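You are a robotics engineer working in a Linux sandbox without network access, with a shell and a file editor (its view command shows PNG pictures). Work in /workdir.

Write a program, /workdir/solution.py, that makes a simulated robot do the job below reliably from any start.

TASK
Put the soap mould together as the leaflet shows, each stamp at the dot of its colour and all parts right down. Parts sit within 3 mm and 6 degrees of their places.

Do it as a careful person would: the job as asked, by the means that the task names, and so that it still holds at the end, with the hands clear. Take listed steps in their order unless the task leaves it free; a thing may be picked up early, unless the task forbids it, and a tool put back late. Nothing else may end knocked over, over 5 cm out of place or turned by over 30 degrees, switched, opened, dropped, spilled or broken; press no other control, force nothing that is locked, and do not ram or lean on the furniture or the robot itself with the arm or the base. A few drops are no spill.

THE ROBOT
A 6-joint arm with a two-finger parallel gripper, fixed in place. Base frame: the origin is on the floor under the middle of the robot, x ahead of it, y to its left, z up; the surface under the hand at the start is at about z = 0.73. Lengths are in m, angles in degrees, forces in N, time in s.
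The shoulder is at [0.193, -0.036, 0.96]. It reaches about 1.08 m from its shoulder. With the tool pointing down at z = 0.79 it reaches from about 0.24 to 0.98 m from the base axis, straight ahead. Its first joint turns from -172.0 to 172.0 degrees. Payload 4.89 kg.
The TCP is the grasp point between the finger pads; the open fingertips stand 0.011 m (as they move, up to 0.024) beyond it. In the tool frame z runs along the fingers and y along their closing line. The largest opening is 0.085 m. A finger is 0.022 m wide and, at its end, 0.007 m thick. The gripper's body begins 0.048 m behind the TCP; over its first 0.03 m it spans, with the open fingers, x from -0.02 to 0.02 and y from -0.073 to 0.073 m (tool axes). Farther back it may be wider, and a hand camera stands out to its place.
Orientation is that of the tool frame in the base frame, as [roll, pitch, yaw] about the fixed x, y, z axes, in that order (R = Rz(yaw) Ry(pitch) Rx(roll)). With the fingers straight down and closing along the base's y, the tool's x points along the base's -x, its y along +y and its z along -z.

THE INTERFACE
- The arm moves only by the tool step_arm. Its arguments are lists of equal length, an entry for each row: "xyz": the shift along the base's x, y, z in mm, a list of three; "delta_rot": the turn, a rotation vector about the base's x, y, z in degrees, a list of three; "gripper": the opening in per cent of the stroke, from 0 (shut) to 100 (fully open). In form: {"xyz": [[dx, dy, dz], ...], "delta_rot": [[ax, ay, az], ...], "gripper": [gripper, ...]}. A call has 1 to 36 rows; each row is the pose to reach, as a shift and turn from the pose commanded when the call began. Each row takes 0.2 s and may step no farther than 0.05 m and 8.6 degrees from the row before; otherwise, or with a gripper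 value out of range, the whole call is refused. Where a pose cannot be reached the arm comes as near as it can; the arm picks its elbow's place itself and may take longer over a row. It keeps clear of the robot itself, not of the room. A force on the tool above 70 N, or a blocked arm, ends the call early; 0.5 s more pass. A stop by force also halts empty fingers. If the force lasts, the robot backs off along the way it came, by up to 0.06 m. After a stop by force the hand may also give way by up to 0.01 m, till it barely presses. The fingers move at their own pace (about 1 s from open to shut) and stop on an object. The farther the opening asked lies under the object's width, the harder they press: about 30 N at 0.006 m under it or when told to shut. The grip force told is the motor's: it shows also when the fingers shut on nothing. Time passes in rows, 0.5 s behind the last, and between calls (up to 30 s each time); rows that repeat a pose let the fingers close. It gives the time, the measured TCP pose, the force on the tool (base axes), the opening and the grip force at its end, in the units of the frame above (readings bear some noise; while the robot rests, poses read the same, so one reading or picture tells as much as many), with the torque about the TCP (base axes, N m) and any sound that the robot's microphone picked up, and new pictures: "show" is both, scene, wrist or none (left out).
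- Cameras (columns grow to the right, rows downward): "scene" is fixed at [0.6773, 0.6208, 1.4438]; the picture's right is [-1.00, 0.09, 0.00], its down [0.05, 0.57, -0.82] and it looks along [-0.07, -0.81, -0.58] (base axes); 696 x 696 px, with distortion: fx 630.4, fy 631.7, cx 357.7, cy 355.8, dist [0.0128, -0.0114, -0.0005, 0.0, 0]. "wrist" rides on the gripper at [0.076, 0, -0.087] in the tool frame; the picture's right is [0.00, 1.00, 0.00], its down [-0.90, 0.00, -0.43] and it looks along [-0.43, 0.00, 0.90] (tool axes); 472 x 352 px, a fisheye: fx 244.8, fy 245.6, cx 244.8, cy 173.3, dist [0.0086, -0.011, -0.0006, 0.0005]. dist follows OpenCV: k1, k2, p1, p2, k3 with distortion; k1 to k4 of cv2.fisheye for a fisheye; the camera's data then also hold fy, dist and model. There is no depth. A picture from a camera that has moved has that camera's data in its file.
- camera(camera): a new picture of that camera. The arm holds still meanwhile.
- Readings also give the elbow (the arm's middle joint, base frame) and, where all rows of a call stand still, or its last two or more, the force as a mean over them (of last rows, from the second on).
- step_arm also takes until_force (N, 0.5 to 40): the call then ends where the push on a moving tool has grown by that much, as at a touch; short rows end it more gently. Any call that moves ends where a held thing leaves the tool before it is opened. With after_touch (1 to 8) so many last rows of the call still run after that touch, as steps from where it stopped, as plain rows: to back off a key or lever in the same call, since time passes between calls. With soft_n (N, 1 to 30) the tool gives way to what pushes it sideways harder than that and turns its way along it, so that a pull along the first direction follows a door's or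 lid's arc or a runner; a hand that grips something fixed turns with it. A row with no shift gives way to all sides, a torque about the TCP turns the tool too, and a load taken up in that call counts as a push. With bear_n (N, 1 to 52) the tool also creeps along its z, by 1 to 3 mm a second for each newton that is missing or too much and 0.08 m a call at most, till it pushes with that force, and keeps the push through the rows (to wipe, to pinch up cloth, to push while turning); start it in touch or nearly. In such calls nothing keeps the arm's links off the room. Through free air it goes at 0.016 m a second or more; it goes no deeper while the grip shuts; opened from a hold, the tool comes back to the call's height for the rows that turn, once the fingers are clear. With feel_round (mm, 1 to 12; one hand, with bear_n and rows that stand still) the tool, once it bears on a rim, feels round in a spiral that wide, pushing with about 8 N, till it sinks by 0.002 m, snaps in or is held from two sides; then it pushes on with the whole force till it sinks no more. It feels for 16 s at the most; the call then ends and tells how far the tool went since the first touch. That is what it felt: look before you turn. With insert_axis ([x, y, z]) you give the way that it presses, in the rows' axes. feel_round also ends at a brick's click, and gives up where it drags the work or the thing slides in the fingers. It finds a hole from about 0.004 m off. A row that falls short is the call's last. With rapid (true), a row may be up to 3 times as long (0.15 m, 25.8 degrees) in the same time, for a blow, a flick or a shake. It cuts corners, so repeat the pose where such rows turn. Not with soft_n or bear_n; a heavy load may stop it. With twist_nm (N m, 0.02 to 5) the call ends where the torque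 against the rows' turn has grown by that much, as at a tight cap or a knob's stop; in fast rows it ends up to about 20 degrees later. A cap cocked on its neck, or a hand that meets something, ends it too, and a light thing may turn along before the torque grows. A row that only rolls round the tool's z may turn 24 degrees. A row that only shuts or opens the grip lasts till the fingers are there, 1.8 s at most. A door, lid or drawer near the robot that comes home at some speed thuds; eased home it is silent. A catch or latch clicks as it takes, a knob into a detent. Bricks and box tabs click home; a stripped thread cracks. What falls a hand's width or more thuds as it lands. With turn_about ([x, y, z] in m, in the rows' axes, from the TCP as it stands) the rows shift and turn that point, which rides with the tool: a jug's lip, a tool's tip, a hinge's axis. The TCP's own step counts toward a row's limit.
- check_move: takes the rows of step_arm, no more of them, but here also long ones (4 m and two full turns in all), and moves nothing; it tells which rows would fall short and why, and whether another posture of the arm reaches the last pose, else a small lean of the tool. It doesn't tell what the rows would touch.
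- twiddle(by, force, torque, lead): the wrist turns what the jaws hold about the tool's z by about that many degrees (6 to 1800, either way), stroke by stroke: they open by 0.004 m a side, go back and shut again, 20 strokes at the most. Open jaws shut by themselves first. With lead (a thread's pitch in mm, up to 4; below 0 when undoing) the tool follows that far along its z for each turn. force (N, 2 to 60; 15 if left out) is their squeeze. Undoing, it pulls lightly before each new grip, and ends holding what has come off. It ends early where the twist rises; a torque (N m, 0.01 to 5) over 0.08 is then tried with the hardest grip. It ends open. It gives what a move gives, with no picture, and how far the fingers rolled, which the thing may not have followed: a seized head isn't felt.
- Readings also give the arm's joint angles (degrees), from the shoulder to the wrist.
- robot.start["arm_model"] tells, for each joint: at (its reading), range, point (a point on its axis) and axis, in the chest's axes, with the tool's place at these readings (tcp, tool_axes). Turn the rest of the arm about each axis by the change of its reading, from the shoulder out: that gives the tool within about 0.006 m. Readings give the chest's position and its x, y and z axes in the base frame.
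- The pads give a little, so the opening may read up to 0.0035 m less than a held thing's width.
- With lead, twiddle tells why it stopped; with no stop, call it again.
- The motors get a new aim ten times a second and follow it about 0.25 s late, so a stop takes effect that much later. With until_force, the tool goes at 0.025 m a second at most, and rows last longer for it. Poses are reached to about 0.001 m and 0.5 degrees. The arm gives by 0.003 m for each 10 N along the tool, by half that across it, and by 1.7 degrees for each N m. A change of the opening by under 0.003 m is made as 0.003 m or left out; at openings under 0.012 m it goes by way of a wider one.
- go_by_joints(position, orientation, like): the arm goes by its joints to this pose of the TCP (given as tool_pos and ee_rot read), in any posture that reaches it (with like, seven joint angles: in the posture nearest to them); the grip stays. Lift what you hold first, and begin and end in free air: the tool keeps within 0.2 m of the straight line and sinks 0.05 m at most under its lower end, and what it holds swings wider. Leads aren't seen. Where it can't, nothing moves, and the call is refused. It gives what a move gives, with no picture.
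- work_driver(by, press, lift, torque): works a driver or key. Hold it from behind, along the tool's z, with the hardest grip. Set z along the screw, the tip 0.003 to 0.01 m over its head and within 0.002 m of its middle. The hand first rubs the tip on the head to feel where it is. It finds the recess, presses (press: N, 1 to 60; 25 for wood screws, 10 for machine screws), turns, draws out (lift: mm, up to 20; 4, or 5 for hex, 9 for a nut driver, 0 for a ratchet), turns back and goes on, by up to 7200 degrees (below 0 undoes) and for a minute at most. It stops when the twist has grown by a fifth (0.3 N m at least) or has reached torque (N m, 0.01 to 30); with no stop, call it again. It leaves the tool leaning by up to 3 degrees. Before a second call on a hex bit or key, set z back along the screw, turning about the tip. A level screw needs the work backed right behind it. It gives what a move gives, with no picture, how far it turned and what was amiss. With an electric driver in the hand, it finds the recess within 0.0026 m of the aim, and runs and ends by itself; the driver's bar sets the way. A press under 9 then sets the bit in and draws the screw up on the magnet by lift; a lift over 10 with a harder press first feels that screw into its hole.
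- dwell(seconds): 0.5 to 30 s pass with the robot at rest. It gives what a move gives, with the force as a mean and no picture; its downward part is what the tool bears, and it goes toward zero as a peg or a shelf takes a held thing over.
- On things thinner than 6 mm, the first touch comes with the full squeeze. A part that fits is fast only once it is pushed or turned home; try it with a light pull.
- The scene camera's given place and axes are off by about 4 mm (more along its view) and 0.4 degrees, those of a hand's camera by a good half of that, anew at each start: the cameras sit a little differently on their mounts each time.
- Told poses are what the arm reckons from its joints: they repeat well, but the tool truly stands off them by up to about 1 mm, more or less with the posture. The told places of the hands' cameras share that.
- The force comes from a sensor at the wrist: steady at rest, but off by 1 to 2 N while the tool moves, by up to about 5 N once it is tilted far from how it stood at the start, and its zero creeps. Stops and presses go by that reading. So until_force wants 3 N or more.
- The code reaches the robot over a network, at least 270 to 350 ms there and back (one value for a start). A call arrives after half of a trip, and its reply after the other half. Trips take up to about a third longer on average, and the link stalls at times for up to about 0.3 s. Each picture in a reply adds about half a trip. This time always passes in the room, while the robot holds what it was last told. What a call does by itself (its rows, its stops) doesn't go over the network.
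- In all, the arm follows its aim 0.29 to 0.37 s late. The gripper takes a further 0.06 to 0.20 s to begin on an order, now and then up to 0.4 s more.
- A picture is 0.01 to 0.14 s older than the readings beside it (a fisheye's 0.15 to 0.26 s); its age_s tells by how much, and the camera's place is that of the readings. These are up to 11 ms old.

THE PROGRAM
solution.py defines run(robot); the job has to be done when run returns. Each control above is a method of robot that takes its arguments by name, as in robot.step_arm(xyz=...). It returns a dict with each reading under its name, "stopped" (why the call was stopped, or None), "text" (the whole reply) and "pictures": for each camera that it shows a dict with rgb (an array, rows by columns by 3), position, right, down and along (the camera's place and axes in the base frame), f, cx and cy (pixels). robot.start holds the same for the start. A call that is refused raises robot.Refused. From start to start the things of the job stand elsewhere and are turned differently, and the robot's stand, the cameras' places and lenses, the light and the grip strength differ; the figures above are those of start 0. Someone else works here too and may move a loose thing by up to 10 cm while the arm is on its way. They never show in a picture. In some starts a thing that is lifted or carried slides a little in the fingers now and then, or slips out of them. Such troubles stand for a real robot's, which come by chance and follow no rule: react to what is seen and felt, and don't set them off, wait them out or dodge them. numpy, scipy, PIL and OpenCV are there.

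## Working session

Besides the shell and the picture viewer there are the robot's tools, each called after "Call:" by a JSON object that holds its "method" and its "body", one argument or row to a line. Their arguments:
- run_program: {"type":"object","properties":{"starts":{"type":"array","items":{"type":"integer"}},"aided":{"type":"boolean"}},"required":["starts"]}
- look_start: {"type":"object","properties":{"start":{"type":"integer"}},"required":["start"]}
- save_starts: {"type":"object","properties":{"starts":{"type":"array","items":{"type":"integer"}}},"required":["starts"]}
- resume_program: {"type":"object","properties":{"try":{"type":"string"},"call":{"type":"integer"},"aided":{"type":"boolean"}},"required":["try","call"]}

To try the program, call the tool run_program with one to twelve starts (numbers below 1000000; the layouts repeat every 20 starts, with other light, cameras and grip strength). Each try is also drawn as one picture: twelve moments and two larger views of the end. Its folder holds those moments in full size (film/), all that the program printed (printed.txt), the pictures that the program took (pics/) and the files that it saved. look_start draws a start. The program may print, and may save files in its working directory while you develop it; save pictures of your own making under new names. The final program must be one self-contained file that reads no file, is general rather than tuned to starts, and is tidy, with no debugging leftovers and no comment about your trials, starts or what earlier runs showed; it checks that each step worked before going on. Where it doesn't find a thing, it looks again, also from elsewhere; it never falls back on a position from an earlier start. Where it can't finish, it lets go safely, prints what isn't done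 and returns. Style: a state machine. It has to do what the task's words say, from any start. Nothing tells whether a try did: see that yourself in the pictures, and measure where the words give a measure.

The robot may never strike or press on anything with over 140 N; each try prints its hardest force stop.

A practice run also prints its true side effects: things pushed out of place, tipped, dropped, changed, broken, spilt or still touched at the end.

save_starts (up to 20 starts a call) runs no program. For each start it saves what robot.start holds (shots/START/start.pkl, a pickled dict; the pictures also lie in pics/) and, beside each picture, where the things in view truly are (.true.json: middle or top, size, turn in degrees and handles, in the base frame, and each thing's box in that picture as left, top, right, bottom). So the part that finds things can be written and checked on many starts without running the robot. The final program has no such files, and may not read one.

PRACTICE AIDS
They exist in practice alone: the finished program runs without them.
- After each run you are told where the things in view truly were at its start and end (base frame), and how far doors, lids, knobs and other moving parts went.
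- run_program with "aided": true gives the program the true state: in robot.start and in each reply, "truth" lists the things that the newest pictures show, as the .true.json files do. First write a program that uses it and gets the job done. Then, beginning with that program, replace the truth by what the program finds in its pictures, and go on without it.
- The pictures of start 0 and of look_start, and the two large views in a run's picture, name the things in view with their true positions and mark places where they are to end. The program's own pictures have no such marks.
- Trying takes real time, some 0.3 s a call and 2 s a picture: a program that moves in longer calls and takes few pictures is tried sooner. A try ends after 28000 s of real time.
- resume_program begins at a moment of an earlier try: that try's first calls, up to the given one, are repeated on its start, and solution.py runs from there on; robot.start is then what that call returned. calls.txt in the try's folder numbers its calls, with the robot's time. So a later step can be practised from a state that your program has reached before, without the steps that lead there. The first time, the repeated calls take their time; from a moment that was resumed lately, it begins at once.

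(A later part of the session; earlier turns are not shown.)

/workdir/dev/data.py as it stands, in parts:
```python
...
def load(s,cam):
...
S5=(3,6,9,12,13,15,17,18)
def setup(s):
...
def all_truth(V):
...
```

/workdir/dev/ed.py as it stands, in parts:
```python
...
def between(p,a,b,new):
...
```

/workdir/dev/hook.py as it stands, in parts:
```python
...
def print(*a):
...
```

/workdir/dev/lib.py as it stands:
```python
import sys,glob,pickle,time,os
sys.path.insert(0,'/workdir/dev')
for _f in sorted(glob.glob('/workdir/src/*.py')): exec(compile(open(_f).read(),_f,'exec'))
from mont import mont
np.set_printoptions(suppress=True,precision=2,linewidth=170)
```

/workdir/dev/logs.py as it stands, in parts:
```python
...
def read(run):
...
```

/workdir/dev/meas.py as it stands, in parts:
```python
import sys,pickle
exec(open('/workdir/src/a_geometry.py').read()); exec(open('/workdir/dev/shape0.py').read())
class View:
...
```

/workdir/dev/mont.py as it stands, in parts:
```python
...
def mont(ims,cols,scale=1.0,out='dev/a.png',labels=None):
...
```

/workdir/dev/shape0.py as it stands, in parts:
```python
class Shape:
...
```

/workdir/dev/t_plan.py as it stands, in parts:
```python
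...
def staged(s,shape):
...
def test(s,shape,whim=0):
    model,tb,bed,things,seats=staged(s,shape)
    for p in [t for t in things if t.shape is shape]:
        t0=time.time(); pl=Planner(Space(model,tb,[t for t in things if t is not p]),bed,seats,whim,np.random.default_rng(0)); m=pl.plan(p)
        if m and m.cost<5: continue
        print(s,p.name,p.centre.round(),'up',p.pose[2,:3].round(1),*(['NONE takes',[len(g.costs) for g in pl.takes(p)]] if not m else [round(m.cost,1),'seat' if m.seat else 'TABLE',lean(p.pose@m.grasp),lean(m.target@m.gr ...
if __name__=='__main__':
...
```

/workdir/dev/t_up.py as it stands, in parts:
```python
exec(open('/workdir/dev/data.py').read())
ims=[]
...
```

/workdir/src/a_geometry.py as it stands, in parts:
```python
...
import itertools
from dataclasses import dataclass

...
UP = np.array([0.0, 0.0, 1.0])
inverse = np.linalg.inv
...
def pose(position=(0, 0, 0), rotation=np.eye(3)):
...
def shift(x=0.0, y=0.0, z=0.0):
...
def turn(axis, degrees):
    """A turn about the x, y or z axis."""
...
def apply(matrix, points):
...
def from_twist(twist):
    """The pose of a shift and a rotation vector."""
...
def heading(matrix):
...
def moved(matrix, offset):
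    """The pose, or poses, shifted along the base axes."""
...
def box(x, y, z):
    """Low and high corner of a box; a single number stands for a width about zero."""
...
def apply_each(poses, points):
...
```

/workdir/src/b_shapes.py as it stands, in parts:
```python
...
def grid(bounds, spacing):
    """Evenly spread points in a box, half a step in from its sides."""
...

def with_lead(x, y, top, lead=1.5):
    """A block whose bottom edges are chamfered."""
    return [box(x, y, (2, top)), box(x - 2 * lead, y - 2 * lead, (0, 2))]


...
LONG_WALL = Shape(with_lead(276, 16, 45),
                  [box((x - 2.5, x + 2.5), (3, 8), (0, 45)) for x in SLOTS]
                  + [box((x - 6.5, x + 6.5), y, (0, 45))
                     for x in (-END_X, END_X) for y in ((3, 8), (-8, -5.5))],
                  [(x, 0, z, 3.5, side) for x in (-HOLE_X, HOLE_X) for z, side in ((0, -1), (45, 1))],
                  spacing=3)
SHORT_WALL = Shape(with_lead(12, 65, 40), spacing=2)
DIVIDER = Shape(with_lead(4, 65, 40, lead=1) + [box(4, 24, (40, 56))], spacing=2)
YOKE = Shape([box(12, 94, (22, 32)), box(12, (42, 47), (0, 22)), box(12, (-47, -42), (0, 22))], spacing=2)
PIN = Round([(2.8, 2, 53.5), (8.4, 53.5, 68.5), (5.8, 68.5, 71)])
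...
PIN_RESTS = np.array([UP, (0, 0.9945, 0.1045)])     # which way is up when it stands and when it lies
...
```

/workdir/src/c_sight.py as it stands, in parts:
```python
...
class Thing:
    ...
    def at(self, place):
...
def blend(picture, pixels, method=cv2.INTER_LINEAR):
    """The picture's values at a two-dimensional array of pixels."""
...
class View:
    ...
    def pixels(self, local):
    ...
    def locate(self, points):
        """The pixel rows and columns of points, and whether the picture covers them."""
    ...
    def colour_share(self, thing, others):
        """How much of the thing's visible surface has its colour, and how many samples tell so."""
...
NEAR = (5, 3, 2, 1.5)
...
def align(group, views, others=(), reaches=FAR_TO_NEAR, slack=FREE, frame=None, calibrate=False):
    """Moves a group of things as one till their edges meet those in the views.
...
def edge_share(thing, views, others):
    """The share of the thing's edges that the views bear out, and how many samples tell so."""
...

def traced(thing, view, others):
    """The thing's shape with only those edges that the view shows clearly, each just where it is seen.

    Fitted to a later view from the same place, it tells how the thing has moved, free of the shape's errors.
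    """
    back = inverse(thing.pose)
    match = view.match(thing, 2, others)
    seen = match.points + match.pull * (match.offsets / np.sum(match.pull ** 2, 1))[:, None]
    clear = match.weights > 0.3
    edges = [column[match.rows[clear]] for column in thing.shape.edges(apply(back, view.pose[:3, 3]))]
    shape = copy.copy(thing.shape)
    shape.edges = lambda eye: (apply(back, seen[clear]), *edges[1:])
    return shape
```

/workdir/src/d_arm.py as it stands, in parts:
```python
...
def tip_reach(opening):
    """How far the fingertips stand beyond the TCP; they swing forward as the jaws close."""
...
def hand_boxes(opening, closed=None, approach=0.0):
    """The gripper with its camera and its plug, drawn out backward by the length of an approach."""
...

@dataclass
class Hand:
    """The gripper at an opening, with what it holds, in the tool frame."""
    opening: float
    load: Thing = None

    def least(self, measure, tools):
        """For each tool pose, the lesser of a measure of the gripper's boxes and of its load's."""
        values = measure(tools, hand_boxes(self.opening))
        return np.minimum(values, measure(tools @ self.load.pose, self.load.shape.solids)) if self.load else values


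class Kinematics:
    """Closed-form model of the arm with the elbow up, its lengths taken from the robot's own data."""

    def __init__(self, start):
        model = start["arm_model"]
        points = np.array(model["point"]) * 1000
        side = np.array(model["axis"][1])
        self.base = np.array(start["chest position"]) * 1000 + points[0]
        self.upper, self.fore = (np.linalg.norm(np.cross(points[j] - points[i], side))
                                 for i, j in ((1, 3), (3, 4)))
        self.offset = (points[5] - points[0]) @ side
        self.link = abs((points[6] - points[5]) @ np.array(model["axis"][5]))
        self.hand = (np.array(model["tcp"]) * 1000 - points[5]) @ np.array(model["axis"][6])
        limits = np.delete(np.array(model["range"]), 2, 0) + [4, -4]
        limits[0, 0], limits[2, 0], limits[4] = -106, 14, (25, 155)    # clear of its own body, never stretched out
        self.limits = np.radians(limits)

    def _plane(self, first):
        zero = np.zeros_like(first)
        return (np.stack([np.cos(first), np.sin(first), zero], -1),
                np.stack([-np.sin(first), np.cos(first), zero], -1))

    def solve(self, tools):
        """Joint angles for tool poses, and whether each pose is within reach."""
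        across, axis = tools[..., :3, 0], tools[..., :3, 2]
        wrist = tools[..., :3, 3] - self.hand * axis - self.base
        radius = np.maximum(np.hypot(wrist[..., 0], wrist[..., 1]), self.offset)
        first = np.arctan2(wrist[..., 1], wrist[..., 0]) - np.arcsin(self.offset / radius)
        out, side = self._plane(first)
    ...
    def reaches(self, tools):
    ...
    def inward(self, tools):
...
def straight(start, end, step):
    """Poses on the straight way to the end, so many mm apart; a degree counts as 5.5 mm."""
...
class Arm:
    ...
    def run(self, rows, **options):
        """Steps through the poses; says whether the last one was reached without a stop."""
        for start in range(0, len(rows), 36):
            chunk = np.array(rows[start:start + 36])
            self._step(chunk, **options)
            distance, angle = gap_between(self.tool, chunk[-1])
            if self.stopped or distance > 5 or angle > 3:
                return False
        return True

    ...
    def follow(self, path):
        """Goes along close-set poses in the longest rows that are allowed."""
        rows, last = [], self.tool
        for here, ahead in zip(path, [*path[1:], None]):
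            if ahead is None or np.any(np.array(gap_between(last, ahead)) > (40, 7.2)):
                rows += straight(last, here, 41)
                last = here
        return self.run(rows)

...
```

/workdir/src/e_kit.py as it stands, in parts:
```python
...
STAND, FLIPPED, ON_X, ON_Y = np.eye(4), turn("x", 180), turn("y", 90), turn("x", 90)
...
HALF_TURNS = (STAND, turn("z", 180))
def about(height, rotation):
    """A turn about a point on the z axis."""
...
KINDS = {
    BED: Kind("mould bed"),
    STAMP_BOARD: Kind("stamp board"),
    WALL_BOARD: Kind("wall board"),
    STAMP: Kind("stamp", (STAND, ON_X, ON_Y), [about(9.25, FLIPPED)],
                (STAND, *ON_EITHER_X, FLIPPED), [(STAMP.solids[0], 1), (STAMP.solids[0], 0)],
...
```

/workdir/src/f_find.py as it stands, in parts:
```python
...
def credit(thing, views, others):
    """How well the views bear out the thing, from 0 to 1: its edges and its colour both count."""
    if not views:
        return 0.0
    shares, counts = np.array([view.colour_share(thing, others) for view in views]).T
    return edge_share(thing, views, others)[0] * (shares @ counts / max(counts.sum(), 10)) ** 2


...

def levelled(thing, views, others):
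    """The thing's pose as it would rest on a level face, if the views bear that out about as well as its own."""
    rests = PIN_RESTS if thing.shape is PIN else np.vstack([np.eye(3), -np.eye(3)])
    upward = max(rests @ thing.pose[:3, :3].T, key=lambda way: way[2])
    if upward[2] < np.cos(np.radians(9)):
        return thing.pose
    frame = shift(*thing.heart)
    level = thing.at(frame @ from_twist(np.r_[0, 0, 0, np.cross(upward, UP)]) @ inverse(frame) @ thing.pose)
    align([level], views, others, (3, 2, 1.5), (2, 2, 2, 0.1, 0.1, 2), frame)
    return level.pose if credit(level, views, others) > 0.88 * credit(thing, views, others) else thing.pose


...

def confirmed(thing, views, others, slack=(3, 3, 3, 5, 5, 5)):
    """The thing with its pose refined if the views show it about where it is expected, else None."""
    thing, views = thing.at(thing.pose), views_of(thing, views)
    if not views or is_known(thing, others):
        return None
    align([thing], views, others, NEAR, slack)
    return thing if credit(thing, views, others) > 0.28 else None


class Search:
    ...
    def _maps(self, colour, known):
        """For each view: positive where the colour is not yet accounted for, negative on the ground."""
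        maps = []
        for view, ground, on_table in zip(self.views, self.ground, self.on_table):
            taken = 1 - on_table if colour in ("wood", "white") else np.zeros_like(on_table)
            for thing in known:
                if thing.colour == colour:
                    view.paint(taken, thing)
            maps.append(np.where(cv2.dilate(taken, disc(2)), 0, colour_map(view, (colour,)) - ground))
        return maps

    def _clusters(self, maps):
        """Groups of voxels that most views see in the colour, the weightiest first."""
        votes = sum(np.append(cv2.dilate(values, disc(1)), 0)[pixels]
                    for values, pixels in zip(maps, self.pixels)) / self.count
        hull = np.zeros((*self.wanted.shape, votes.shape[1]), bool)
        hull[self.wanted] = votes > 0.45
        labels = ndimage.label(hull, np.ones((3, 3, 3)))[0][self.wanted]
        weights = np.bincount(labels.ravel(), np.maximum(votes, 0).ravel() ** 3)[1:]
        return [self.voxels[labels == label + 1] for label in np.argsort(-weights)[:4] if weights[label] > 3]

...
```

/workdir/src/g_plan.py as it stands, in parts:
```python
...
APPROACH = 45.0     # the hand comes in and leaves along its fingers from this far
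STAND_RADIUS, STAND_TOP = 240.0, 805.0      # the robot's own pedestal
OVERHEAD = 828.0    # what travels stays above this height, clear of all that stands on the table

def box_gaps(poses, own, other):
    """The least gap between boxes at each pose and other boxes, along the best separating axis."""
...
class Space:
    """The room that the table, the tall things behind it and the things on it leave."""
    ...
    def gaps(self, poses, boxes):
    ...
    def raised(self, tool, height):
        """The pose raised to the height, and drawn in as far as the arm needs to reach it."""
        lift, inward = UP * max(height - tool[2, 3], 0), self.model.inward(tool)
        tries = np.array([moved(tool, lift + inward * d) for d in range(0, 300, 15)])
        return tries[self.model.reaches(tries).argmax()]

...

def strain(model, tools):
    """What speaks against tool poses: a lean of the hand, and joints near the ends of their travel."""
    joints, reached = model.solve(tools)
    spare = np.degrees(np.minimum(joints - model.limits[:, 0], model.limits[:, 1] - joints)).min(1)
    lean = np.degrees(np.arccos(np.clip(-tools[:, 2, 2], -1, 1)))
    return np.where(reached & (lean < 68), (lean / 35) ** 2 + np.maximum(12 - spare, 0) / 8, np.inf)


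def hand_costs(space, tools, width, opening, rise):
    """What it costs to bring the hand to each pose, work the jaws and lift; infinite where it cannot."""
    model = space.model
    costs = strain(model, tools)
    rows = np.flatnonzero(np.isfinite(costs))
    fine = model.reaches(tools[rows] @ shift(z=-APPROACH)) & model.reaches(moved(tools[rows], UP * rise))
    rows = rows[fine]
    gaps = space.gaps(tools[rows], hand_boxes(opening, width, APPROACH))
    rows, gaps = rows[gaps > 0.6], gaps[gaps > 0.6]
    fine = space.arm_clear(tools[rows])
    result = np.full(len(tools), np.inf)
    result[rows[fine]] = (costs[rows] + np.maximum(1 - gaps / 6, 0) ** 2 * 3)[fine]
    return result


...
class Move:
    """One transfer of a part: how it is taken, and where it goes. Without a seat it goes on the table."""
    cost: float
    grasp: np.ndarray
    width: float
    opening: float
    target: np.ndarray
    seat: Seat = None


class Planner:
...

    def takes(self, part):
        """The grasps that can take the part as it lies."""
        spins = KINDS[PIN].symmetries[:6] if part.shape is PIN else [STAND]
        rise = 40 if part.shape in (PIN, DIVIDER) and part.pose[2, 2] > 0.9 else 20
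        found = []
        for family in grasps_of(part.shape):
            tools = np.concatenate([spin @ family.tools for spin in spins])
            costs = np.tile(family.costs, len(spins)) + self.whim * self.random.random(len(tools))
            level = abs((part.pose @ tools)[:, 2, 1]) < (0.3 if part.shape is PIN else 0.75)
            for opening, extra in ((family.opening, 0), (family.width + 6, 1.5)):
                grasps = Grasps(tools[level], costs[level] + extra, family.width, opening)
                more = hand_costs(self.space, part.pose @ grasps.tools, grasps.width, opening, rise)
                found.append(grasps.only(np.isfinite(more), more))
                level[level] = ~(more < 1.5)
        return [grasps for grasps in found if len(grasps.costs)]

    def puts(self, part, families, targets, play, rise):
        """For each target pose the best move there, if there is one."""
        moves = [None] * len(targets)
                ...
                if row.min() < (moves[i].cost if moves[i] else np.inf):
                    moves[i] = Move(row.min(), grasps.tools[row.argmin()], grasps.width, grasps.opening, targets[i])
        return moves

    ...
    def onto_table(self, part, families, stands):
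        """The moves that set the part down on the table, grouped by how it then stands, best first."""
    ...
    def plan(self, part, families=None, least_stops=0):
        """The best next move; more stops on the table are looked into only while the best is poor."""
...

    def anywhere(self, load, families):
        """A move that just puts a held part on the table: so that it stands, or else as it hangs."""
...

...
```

View /workdir/dev/b.png

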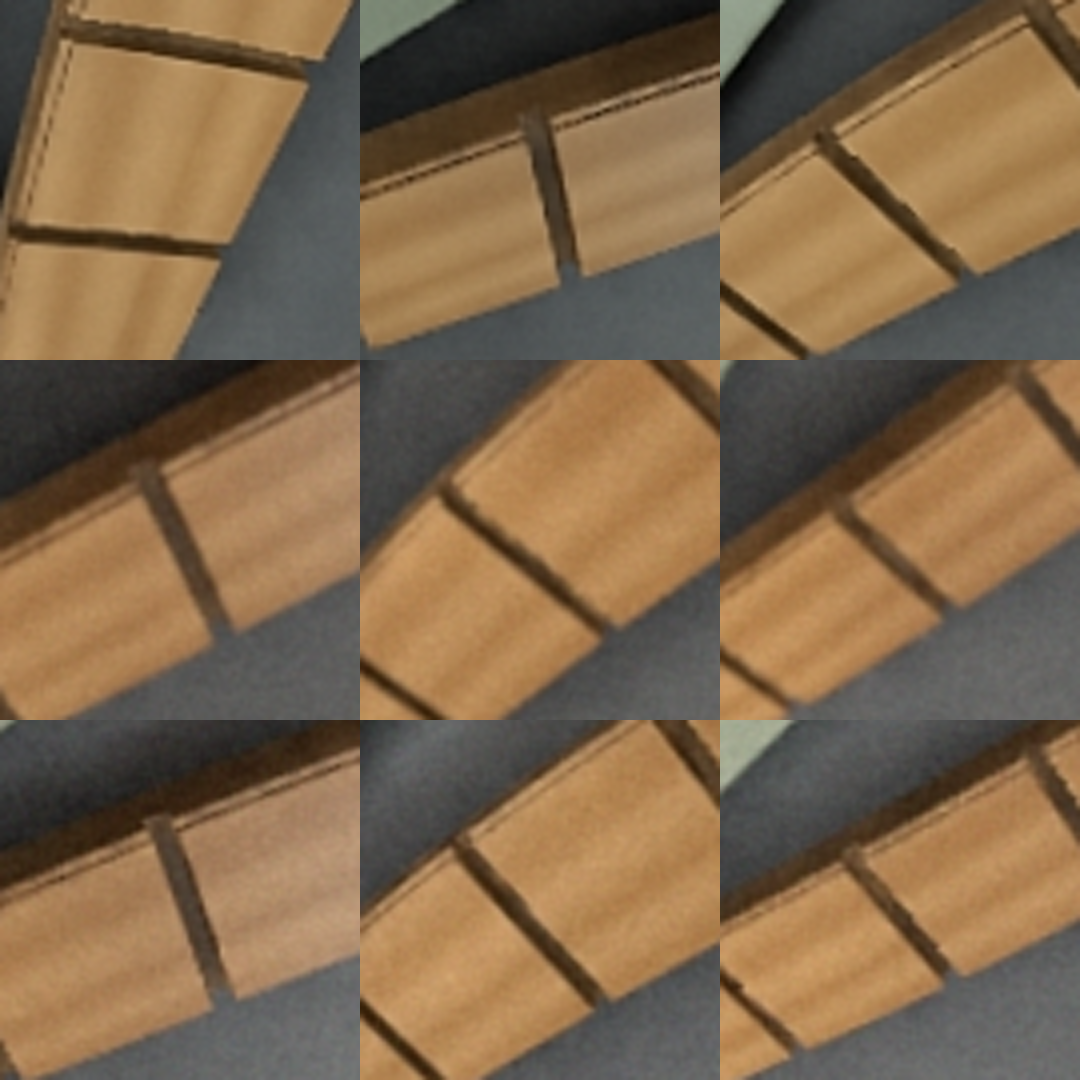

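View /workdir/dev/a.png

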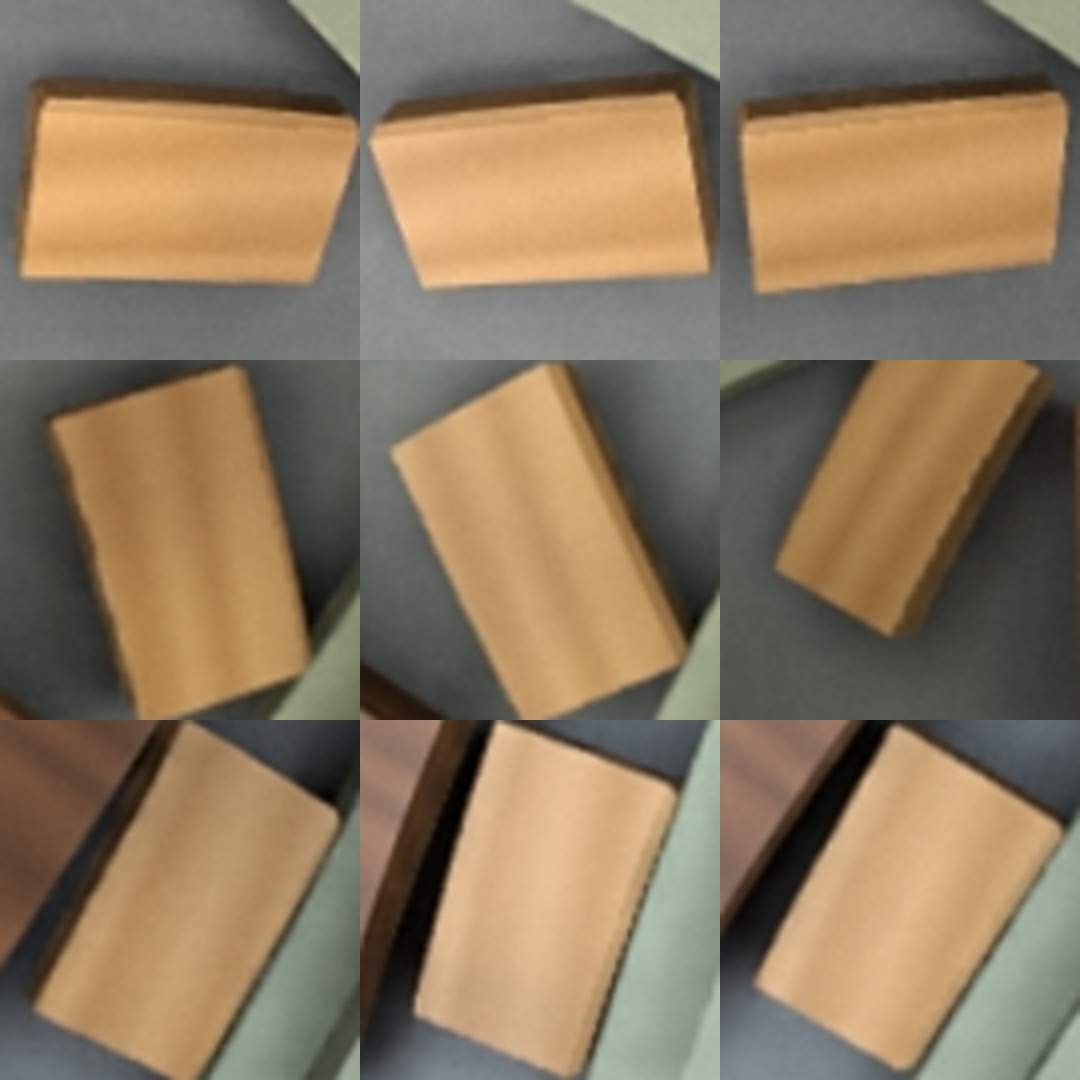

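```bash
cd /workdir; cat > dev/t_up2.py <<'E'
exec(open('/workdir/dev/data.py').read())
fits={}
for s in S5:
    cam,st,V=setup(s); A=all_truth(V)
    for t in A:
        if t.kind in('long','short'):
            vs=sorted([v for v in V if v.locate(t.true[None])[2][0]],key=lambda v:np.linalg.norm(v.pose[:3,3]-t.true))[:3]
            oth=[o for o in A if o is not t and o.tilt<5]; c=[]
            rots=[STAND] if t.tilt<60 else [turn('x',a*t.tilt) for a in (1,-1)] if t.kind=='long' else [turn('z',b)@turn('y',t.tilt*a) for b in range(0,180,10) for a in (1,-1)]
            for R in rots:
                th=Thing(t.shape,'wood',shift(*t.true)@turn('z',heading(t.pose))@R@shift(*-t.shape.centre)); align([th],vs,oth); c.append((credit(th,vs,oth),th.pose))
            w,P=max(c,key=lambda x:x[0]); fits[s,t.kind,tuple(t.true)]=(P,[V.index(v) for v in vs],t.tilt); print(s,t.kind,t.tilt,round(w,2),P[2,:3].round(2))
pickle.dump(fits,open('/workdir/dev/wallfits.pkl','wb'))
E
python3 dev/t_up2.py | paste - - - ; cat > dev/t_up3.py <<'E'
exec(open('/workdir/dev/data.py').read())
F=pickle.load(open('/workdir/dev/wallfits.pkl','rb')); ims=[]
for (s,k,c),(P,idx,tilt) in F.items():
    if k=='short' and tilt>60:
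        cam,st,V=setup(s)
        for i in idx:
            v=V[i]; side=np.sign(apply(inverse(P),v.pose[:3,3])[0])
            z,y=np.mgrid[-4:44:.25,-37:37:.25]; pts=np.stack([0*y+6*side,y,z],-1)
            im=blend(v.rgb,v.pixels(apply(inverse(v.pose)@P,pts)),cv2.INTER_CUBIC); im[16::160,::4]=255; im[::4,18::260]=255; ims.append(im)
mont(ims,3)
E
python3 dev/t_up3.py
```

```text
3 long 7 0.7 [-0.07 -0.09  0.99]	3 short 0 0.58 [ 0.   -0.01  1.  ]	3 long 0 0.83 [-0. -0.  1.]
3 short 90 0.84 [ 1.    0.01 -0.01]	6 long 97 0.86 [-0.03  0.99 -0.13]	6 short 90 0.82 [ 1. -0.  0.]
6 long 0 0.82 [-0. -0.  1.]	6 short 0 0.68 [ 0.04 -0.02  1.  ]	9 long 0 0.75 [-0.01  0.    1.  ]
9 short 0 0.8 [-0.    0.01  1.  ]	9 long 0 0.83 [0. 0. 1.]	9 short 0 0.75 [-0.    0.01  1.  ]
12 long 95 0.69 [-0.03  1.   -0.09]	12 short 0 0.68 [ 0.   -0.01  1.  ]	12 long 0 0.77 [-0.  0.  1.]
12 short 104 0.66 [-0.95 -0.08 -0.28]	13 long 90 0.7 [-0.    1.   -0.01]	13 short 0 0.62 [0. 0. 1.]
13 long 0 0.79 [-0.  0.  1.]	13 short 15 0.7 [ 0.13 -0.22  0.97]	15 long 6 0.72 [0.06 0.07 1.  ]
15 short 90 0.66 [-1.    0.   -0.03]	15 long 0 0.8 [0. 0. 1.]	15 short 0 0.88 [-0.    0.01  1.  ]
17 long 0 0.7 [ 0. -0.  1.]	17 short 0 0.65 [0.01 0.   1.  ]	17 long 0 0.82 [-0. -0.  1.]
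17 short 90 0.8 [-1.   -0.01  0.01]	18 long 4 0.69 [ 0.05 -0.06  1.  ]	18 short 0 0.64 [0.01 0.01 1.  ]
18 long 0 0.68 [0. 0. 1.]	18 short 0 0.69 [ 0.01 -0.    1.  ]	
```

View /workdir/dev/a.png

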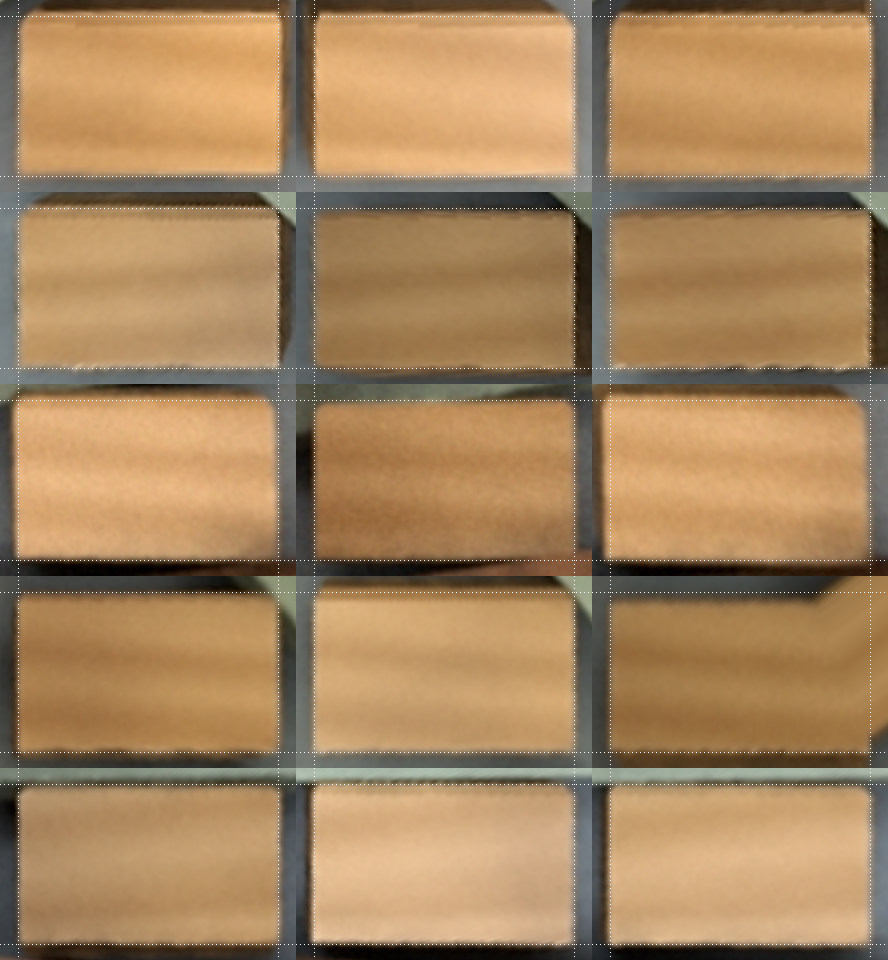

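```bash
cd /workdir; cat > dev/t_up4.py <<'E'
exec(open('/workdir/dev/data.py').read())
F=pickle.load(open('/workdir/dev/wallfits.pkl','rb'))
def face(view,thing,P,us,zs):
    ax=0 if thing.shape is SHORT_WALL else 1
    side=np.sign(apply(inverse(P),view.pose[:3,3])[ax]); z,u=np.meshgrid(zs,us,indexing='ij'); d=0*u+side*thing.shape.size[ax]/2
    pts=np.stack([d,u,z] if ax==0 else [u,d,z],-1)
    return blend(np.float32(view.rgb),view.pixels(apply(inverse(view.pose)@P,pts)),cv2.INTER_CUBIC)
def seam(view,th,P):
    g=np.log(face(view,th,P,np.arange(-90,90,1.),np.arange(-.5,5,.25)).mean(2)); g=np.median(g,1)
    return (np.minimum(np.maximum.accumulate(g),np.maximum.accumulate(g[::-1])[::-1])-g).max()
def corner(view,th,P):
    out=0
    for sg in (1,-1):
        im=face(view,th,P,sg*np.arange(29,35.1,.25),np.arange(-1,8.1,.25))
        ref=im[-12:].mean(0); g=np.gradient(ref,axis=0); 
        # edge place in each row, by the strongest gradient
        def edge(row):
            d=np.linalg.norm(np.gradient(row,axis=0),axis=1); w=np.maximum(d-.5*d.max(),0); return w@np.arange(len(d))/w.sum()*.25
        out+=edge(ref)-edge(im[8:11].mean(0))
    return out/2
for (s,k,c),(P,idx,tilt) in F.items():
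    if tilt>60:
        cam,st,V=setup(s); vs=[V[i] for i in idx]; sh=LONG_WALL if k=='long' else SHORT_WALL; flip=about(sh.size[2]/2,turn('y',180)); r=[]
        for sub in ([0,1],[0,2],[1,2],[0,1,2]):
            v=[vs[i] for i in sub]; cr=[]
            for Q in (P,P@flip):
                th=Thing(sh,'wood',Q); align([th],v,(),NEAR); cr.append(credit(th,v,()))
            r.append(cr[0]-cr[1])
        th=Thing(sh,'wood',P); f=seam if k=='long' else corner
        t2=th.at(P@flip); align([t2],vs,(),NEAR)
        print(s,k,np.round(r,2),'cue',np.round([(f(v,th,P),f(v,th,P@flip)) for v in vs],2).ravel(),'| wrong fit',np.round([(f(v,th,t2.pose@flip)-f(v,th,t2.pose)) for v in vs],2).ravel())
E
python3 dev/t_up4.py
```

```text
3 short [0.11 0.07 0.13 0.1 ] cue [ 0.38 -0.    0.79  0.04  0.73  0.17] | wrong fit [0.77 0.94 0.75]
6 long [0.07 0.08 0.08 0.08] cue [0.07 0.02 0.56 0.   0.26 0.03] | wrong fit [0.05 0.52 0.25]
6 short [0.06 0.07 0.01 0.08] cue [ 0.56 -0.01  0.31  0.28  0.39  0.41] | wrong fit [ 0.32 -0.26 -0.31]
12 long [0.11 0.09 0.12 0.11] cue [0.16 0.   0.04 0.01 0.03 0.  ] | wrong fit [0.16 0.03 0.03]
12 short [0.02 0.02 0.05 0.03] cue [ 0.58 -0.15  0.95  0.1   0.76  0.03] | wrong fit [0.95 0.27 1.22]
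13 long [0.07 0.07 0.05 0.08] cue [0.31 0.01 0.13 0.02 0.11 0.  ] | wrong fit [0.3  0.11 0.1 ]
15 short [0.09 0.07 0.01 0.14] cue [ 0.73  0.14 -0.18 -0.04  0.69  1.08] | wrong fit [ 0.12 -0.31 -0.78]
17 short [ 0.04 -0.02  0.02 -0.  ] cue [0.73 0.24 0.93 0.07 0.78 0.14] | wrong fit [0.02 0.5  0.37]
```

```bash
cd /workdir; cat > dev/t_up5.py <<'E'
exec(open('/workdir/dev/data.py').read())
F=pickle.load(open('/workdir/dev/wallfits.pkl','rb')); D=[]
for (s,k,c),(P,idx,tilt) in F.items():
    if tilt>60 and k=='short':
        cam,st,V=setup(s); D.append((s,P,[V[i] for i in idx]))
flip=about(20,turn('y',180))
for h,i in itertools.product((2,2.5,3,3.5),(1.5,2,2.5)):
    sh=Shape([box(12,65,(h,40)),box(12-2*i,65-2*i,(0,h))],spacing=2); out=[];best=[]
    for s,P,vs in D:
        r=[]
        for sub in ([0,1],[0,2],[1,2],[0,1,2]):
            v=[vs[j] for j in sub]; cr=[]
            for Q in (P,P@flip):
                th=Thing(sh,'wood',Q); align([th],v,(),NEAR); cr.append(edge_share(th,v,())[0])
            r.append(cr[0]-cr[1])
        out.append(r); best.append(cr[0])
    out=np.array(out); print(h,i,'share',np.mean(best).round(3),'3 views',out[:,3].round(2),'pairs min',out[:,:3].min(1).round(2))
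E
python3 dev/t_up5.py
```

```text
2 1.5 share 0.792 3 views [ 0.08  0.08  0.04  0.12 -0.02] pairs min [ 0.05  0.02  0.    0.01 -0.03]
2 2 share 0.795 3 views [ 0.06  0.1   0.05  0.13 -0.02] pairs min [ 0.03  0.02  0.02 -0.07 -0.07]
2 2.5 share 0.769 3 views [-0.02  0.07  0.02  0.05  0.01] pairs min [-0.04  0.02 -0.04  0.04 -0.04]
2.5 1.5 share 0.794 3 views [ 0.08  0.11  0.08  0.11 -0.02] pairs min [0.05 0.02 0.07 0.02 0.  ]
2.5 2 share 0.796 3 views [0.05 0.12 0.07 0.06 0.04] pairs min [0.04 0.04 0.08 0.06 0.02]
2.5 2.5 share 0.779 3 views [-0.02  0.12  0.1   0.18  0.06] pairs min [-0.03  0.04  0.01  0.07  0.03]
3 1.5 share 0.776 3 views [0.05 0.13 0.08 0.05 0.1 ] pairs min [ 0.04  0.06  0.06  0.05 -0.03]
3 2 share 0.769 3 views [0.02 0.12 0.07 0.15 0.04] pairs min [ 0.01  0.07  0.06  0.12 -0.01]
3 2.5 share 0.76 3 views [-0.05  0.16  0.09  0.13  0.05] pairs min [-0.06  0.07  0.07  0.07  0.01]
3.5 1.5 share 0.71 3 views [-0.01  0.13  0.01  0.1   0.05] pairs min [-0.02  0.08 -0.05  0.06 -0.06]
3.5 2 share 0.701 3 views [-0.05  0.12  0.01  0.08 -0.01] pairs min [-0.08  0.07 -0.    0.12 -0.06]
3.5 2.5 share 0.719 3 views [-0.09  0.17  0.1   0.06 -0.  ] pairs min [-0.1   0.12  0.03  0.14 -0.  ]
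```

```bash
cd /workdir; cp -r src dev/src_ctx5; python3 - <<'E'
exec(open('dev/ed.py').read())
sub('src/b_shapes.py',
('''def with_lead(x, y, top, lead=1.5):
    """A block whose bottom edges are chamfered."""
    return [box(x, y, (2, top)), box(x - 2 * lead, y - 2 * lead, (0, 2))]''',
'''def with_lead(x, y, top, lead=1.5, rise=2.0):
    """A block whose bottom edges are chamfered."""
    return [box(x, y, (rise, top)), box(x - 2 * lead, y - 2 * lead, (0, rise))]'''),
("with_lead(12, 65, 40)","with_lead(12, 65, 40, lead=2, rise=2.5)"))
sub('src/c_sight.py',
('''def traced(thing, view, others):''','''def colour_share(thing, views, others):
    """The share of the thing's surface that has its colour in the views, and how many samples tell so."""
    shares, counts = np.reshape([view.colour_share(thing, others) for view in views], (-1, 2)).T
    return shares @ counts / max(counts.sum(), 10), counts.sum()


def best_fit(thing, places, views, others, slack, frame=None):
    """Fits the thing closely from each of the places; gives the best share of edges borne out, and that pose."""
    fits = [thing.at(place) for place in places]
    for fit in fits:
        align([fit], views, others, (2, 2, 1.5), slack, frame)
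    return max(((edge_share(fit, views, others)[0], fit.pose) for fit in fits), key=lambda fit: fit[0])


def traced(thing, view, others):'''))
sub('src/d_arm.py',
('''        """Steps through the poses; says whether the last one was reached without a stop."""
''','''        """Steps through the poses; says whether the last one was reached without a stop."""
        rows = [row for last, goal in zip([self.tool, *rows], rows) for row in straight(last, goal, 41)]
'''),
('''                rows += straight(last, here, 41)
''','''                rows.append(here)
'''))
sub('src/f_find.py',
('''    if not views:
        return 0.0
    shares, counts = np.array([view.colour_share(thing, others) for view in views]).T
    return edge_share(thing, views, others)[0] * (shares @ counts / max(counts.sum(), 10)) ** 2
''','''    return edge_share(thing, views, others)[0] * colour_share(thing, views, others)[0] ** 2
'''),
('''def levelled(thing, views, others):
    """The thing's pose as it would rest on a level face, if the views bear that out about as well as its own."""
    rests = PIN_RESTS if thing.shape is PIN else np.vstack([np.eye(3), -np.eye(3)])
    upward = max(rests @ thing.pose[:3, :3].T, key=lambda way: way[2])
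    if upward[2] < np.cos(np.radians(9)):
        return thing.pose
    frame = shift(*thing.heart)
    level = thing.at(frame @ from_twist(np.r_[0, 0, 0, np.cross(upward, UP)]) @ inverse(frame) @ thing.pose)
    align([level], views, others, (3, 2, 1.5), (2, 2, 2, 0.1, 0.1, 2), frame)
    return level.pose if credit(level, views, others) > 0.88 * credit(thing, views, others) else thing.pose
''','''def righted(thing, upward, views, others):
    """The thing turned till that direction points up, and fitted so."""
    frame = shift(*thing.heart)
    righting = pose(rotation=Rotation.align_vectors(UP, upward)[0].as_matrix())
    level = thing.at(frame @ righting @ inverse(frame) @ thing.pose)
    align([level], views, others, (3, 3, 2, 1.5), (2, 2, 2, 0.03, 0.03, 2), frame)
    return level


def levelled(thing, views, others):
    """The thing as it would rest on a level face, if the views bear that out about as well as its own pose."""
    rests = PIN_RESTS if thing.shape is PIN else np.vstack([np.eye(3), -np.eye(3)])
    upward = max(rests @ thing.pose[:3, :3].T, key=lambda way: way[2])
    if upward[2] < np.cos(np.radians(20)):
        return thing
    level = righted(thing, upward, views, others)
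    return level if credit(level, views, others) > 0.9 * credit(thing, views, others) else thing
'''),
("def confirmed(thing, views, others, slack=(3, 3, 3, 5, 5, 5)):","def confirmed(thing, views, others, slack, least=0.28):"),
("others) > 0.28 else None","others) > least else None"),
('''taken = 1 - on_table if colour in ("wood", "white") else np.zeros_like(on_table)''','''taken = 1 - on_table if colour in ("wood", "white", "red") else np.zeros_like(on_table)'''),
("np.argsort(-weights)[:4]","np.argsort(-weights)[:6]"))

between('src/g_plan.py',"@dataclass\nclass Grasps:","def strain(",'''@dataclass
class Grasps:
    """Tool poses in a part's frame that pinch one width of it, with what each costs."""
    tools: np.ndarray
    costs: np.ndarray
    width: float
    opening: float
    slant: float = 0.0      # degrees by which the pads are not parallel to the part's faces

    def only(self, rows, extra=0.0):
        return replace(self, tools=self.tools[rows], costs=(self.costs + extra)[rows])


def between_pads(width):
    """The middle between the pads where they bear on a part, in the tool frame."""
    return shift(z=tip_reach(width) - 8)


def pinches(block, axis):
    """Tool poses all round a block that close across one axis of it."""
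    size, axes = block[1] - block[0], np.roll(np.eye(3), 1 - axis, 0)
    steps = np.maximum(size / 10, 2)
    thin = (size < 5) & (np.arange(3) != axis)
    counts = np.where(thin | (np.arange(3) == axis), 0, (size / 2 + 4) // steps)
    tips = block.mean(0) + np.array(list(itertools.product(*(
        np.arange(-n, n + 1) * step for n, step in zip(counts, steps)))))
    turns = [pose(rotation=axes.T) @ turn("y", pitch) @ side @ shift(z=-tip_reach(size[axis]))
             for pitch in range(0, 360, 15) for side in HALF_TURNS]
    tools = np.array([moved(np.array(turns), tip) for tip in tips]).reshape(-1, 4, 4)
    for across in np.flatnonzero(thin):     # a finger's corner reaches just short of the far face
        reach = size[across] / 2 - 0.8 - 11 * abs(tools[:, across, 0])
        tools[:, across, 3] += np.sign(tools[:, across, 2].round(3)) * reach
    return tools


def grip_costs(shape, block, axis, tools):
    """What speaks against pinches: little pad on the block, pad far from the tips, a long lever."""
    width = np.ptp(block[:, axis])
    pad = grid(box(22, 0, (tip_reach(width) - 30, tip_reach(width))), 2)
    touching = True
    for side in (-width / 2, width / 2):
        points = apply_each(np.float32(tools), np.float32(pad + (0, side, 0)))
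        touching &= np.all((points > block[0]) & (points < block[1]) | (np.arange(3) == axis), 2)
    area = touching.sum(1) * 4.0
    middle = touching @ pad * 4 / np.maximum(area, 1)[:, None]
    lever = (apply_each(tools, middle[:, None])[:, 0] - shape.centre) * np.where(shape.size > 50, 1, 0.2)
    costs = (np.maximum(260 / np.maximum(area, 1) - 1, 0) * 0.9 + abs(middle[:, 0]) / 4
             + np.maximum(tip_reach(width) - middle[:, 2] - 9, 0) / 4
             + np.linalg.norm(lever, axis=1) * (0.02 + KINDS[shape].weight / 50))
    return np.where(area >= 8, costs, np.inf)


@functools.cache
def grasps_of(shape, slant=0):
    """Every way to pinch the shape with enough of the pads, the hand clear of it."""
    families = []
    for block, axis in KINDS[shape].grips:
        width = np.ptp(block[:, axis])
        opening = width + 16 + 0.6 * abs(slant)
        tools = pinches(block, axis) @ between_pads(width) @ turn("x", slant) @ inverse(between_pads(width))
        costs = grip_costs(shape, block, axis, tools)
        grasps = Grasps(tools, costs, width, min(opening, 85), slant).only(np.isfinite(costs))
        hand = hand_boxes(min(opening - 8, 85), approach=APPROACH)
        families.append(grasps.only(np.concatenate([
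            (box_gaps(some, hand[:4], shape.solids) > 3) & (box_gaps(some, hand[4:], shape.solids) > 3.9)
            for some in np.array_split(grasps.tools, 12)])))
    return families


''')
sub('src/g_plan.py',
('''for d in range(0, 300, 15)])''','''for d in sorted(range(-90, 300, 15), key=abs)])'''),
('''    fine = model.reaches(tools[rows] @ shift(z=-APPROACH)) & model.reaches(moved(tools[rows], UP * rise))
    rows = rows[fine]
''','''    before = tools[rows] @ shift(z=-APPROACH)
    overhead = np.any([model.reaches(moved(before, UP * 90 + model.inward(before) * d)) for d in (0, 60, 150)], 0)
    rows = rows[model.reaches(before) & overhead & model.reaches(moved(tools[rows], UP * rise))]
'''),
('''    target: np.ndarray
    seat: Seat = None
''','''    slant: float
    target: np.ndarray
    seat: Seat = None
'''),
("def takes(self, part):","def takes(self, part, slant=0):"),
("for family in grasps_of(part.shape):","for family in grasps_of(part.shape, slant):"),
('''((family.opening, 0), (family.width + 6, 1.5)):
                grasps = Grasps(tools[level], costs[level] + extra, family.width, opening)
''','''((family.opening, 0), (max(family.opening - 10, family.width + 6), 1.5)):
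                grasps = Grasps(tools[level], costs[level] + extra, family.width, opening, slant)
'''),
('''moves[i] = Move(row.min(), grasps.tools[row.argmin()], grasps.width, grasps.opening, targets[i])''',
'''moves[i] = Move(row.min(), grasps.tools[row.argmin()], grasps.width, grasps.opening,
                                    grasps.slant, targets[i])'''),
('''    def anywhere(self, load, families):''','''    def fetch(self, part):
        """A slanted pinch that brings a part from where the jaws cannot get square to it, and leaves it as it lay."""
        stand = max(KINDS[part.shape].stands, key=lambda stand: stand[2, :3] @ part.pose[2, :3])
        families = [grasps.only(slice(None), abs(slant) / 10) for slant in SLANTS for grasps in self.takes(part, slant)]
        for move in sum(self.onto_table(part, families, [stand]), [])[:4]:
            if later := self.plan(part.at(move.target)):
                return replace(move, cost=move.cost + later.cost + 5)
        return None

    def first_move(self, part):
        """The best move for a part that is not yet held, or None."""
        move = self.plan(part)
        fetch = None if move and move.cost < 16 else self.fetch(part)
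        return min(filter(None, (move, fetch)), key=lambda move: move.cost, default=None)

    def anywhere(self, load, families):'''),
('''OVERHEAD = 828.0 ''','''SLANTS = (-32, -24, -16, -8, 8, 16, 24, 32)
OVERHEAD = 828.0 '''))
sub('src/a_geometry.py',("from dataclasses import dataclass","from dataclasses import dataclass, replace"))
sub('dev/t_plan.py',("m=pl.plan(p)","m=pl.first_move(p)"),("'w',m.width,","'w',m.width,'slant',m.slant,"))
E
python3 dev/t_plan.py 1 3 4 6 9 12 13 15 18 19
```

```text
1 long wall [1046.  -70.  752.] up [0. 0. 1.] 5.2 seat 30 30 grasp at [40.  0. 53.] w 16.0 slant 0 to [0. 0. 1.] 0.4s
1 short wall [ 967. -300.  750.] up [0. 0. 1.] 5.6 TABLE 30 30 grasp at [ 5.  0. 39.] w 65.0 slant 0 to [0. 0. 1.] 3.4s
3 short wall [ 976. -297.  736.] up [-1.  0.  0.] 15.1 TABLE 30 60 grasp at [-22.   5.  20.] w 40.0 slant 0 to [0. 1. 0.] 2.6s
3 yoke [ 905. -401.  746.] up [0. 0. 1.] 8.1 TABLE 15 15 grasp at [ 0. 35. 43.] w 12.0 slant 0 to [0. 0. 1.] 1.5s
4 yoke [ 890. -393.  746.] up [0. 0. 1.] 13.0 TABLE 45 45 grasp at [ 0. 36. 40.] w 12.0 slant 0 to [0. 0. 1.] 1.6s
6 long wall [1050.   10.  745.] up [ 0.   1.  -0.1] 33.2 TABLE 59 60 grasp at [74. 17. 21.] w 45.0 slant 8 to [0. 1. 0.] 4.7s
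6 short wall [1006. -263.  736.] up [-1.  0.  0.] 16.5 TABLE 45 45 grasp at [-20.  29.  20.] w 40.0 slant 0 to [0. 1. 0.] 22.7s
6 yoke [ 895. -366.  746.] up [0. 0. 1.] 14.3 TABLE 28 28 grasp at [ 7. 34. 43.] w 12.0 slant 24 to [0. 0. 1.] 2.7s
9 yoke [ 936. -311.  736.] up [-1.  0.  0.] 20.1 TABLE 30 60 grasp at [-23.   3.  27.] w 10.0 slant 0 to [0. 1. 0.] 13.7s
12 long wall [1015. -138.  745.] up [ 0.   1.  -0.1] 12.6 TABLE 45 45 grasp at [16. 16. 22.] w 45.0 slant 0 to [1. 0. 0.] 1.0s
12 short wall [ 828. -385.  742.] up [-1.  0.  0.] 16.6 TABLE 0 0 grasp at [-14.   0.  20.] w 65.0 slant 0 to [-1.  0.  0.] 8.7s
13 long wall [1032.   51.  738.] up [0. 1. 0.] 14.0 TABLE 45 45 grasp at [16. 20. 22.] w 45.0 slant 0 to [1. 0. 0.] 1.1s
15 short wall [ 732. -183.  736.] up [-1.  0.  0.] 10.3 TABLE 30 60 grasp at [-17.   0.  33.] w 65.0 slant 0 to [0. 0. 1.] 4.3s
15 yoke [ 964. -291.  746.] up [0. 0. 1.] 11.2 TABLE 45 45 grasp at [ 0. 46. 38.] w 12.0 slant 0 to [0. 0. 1.] 1.3s
15 yoke [ 893. -394.  746.] up [0. 0. 1.] 10.5 TABLE 30 30 grasp at [ 0. 50. 44.] w 12.0 slant 0 to [0. 0. 1.] 1.5s
18 long wall [1073.   15.  760.] up [0. 0. 1.] 9.7 TABLE 24 24 grasp at [-0. -7. 50.] w 16.0 slant -24 to [0. 0. 1.] 0.4s
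18 short wall [1056. -266.  750.] up [0. 0. 1.] 7.5 TABLE 45 45 grasp at [  0. -37.  45.] w 12.0 slant 0 to [0. 0. 1.] 2.9s
19 yoke [1014. -239.  736.] up [-1.  0.  0.] NONE takes [] 0.2s
```

```bash
cd /workdir; python3 - <<'E'
__name__='x'
exec(open('/workdir/dev/t_plan.py').read())
model,tb,bed,things,seats=staged(19,YOKE)
p=[t for t in things if t.shape is YOKE and t.pose[2,2]<.5][0]; print(p.pose.round(2))
sp=Space(model,tb,[t for t in things if t is not p])
for sl in (0,8,-8,16,-16,24,-24,32,-32):
    for f in grasps_of(YOKE,sl):
        if f.width!=10: continue
        T=p.pose@f.tools; a=np.isfinite(strain(model,T)); g=sp.gaps(T[a],hand_boxes(f.opening-10,f.width,APPROACH)) if a.any() else np.zeros(0)
        print(sl,len(T),a.sum(),(g>.6).sum(),g.max() if len(g) else '',np.isfinite(hand_costs(sp,T,f.width,f.opening-10,20)).sum())
E
```

```text
[[   0.      0.56    0.83 1000.74]
 [  -0.      0.83   -0.56 -230.05]
 [  -1.      0.      0.    736.  ]
 [   0.      0.      0.      1.  ]]
0 1744 0 0  0
8 1540 53 0 -15.0 0
-8 1540 53 0 -15.0 0
16 1344 129 0 -9.0 0
-16 1344 129 0 -9.0 0
24 1412 169 0 -0.7446537804993341 0
-24 1412 169 0 -0.7446537804993341 0
32 1530 202 0 -2.511168153725521 0
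-32 1530 202 0 -2.511168153725521 0
```

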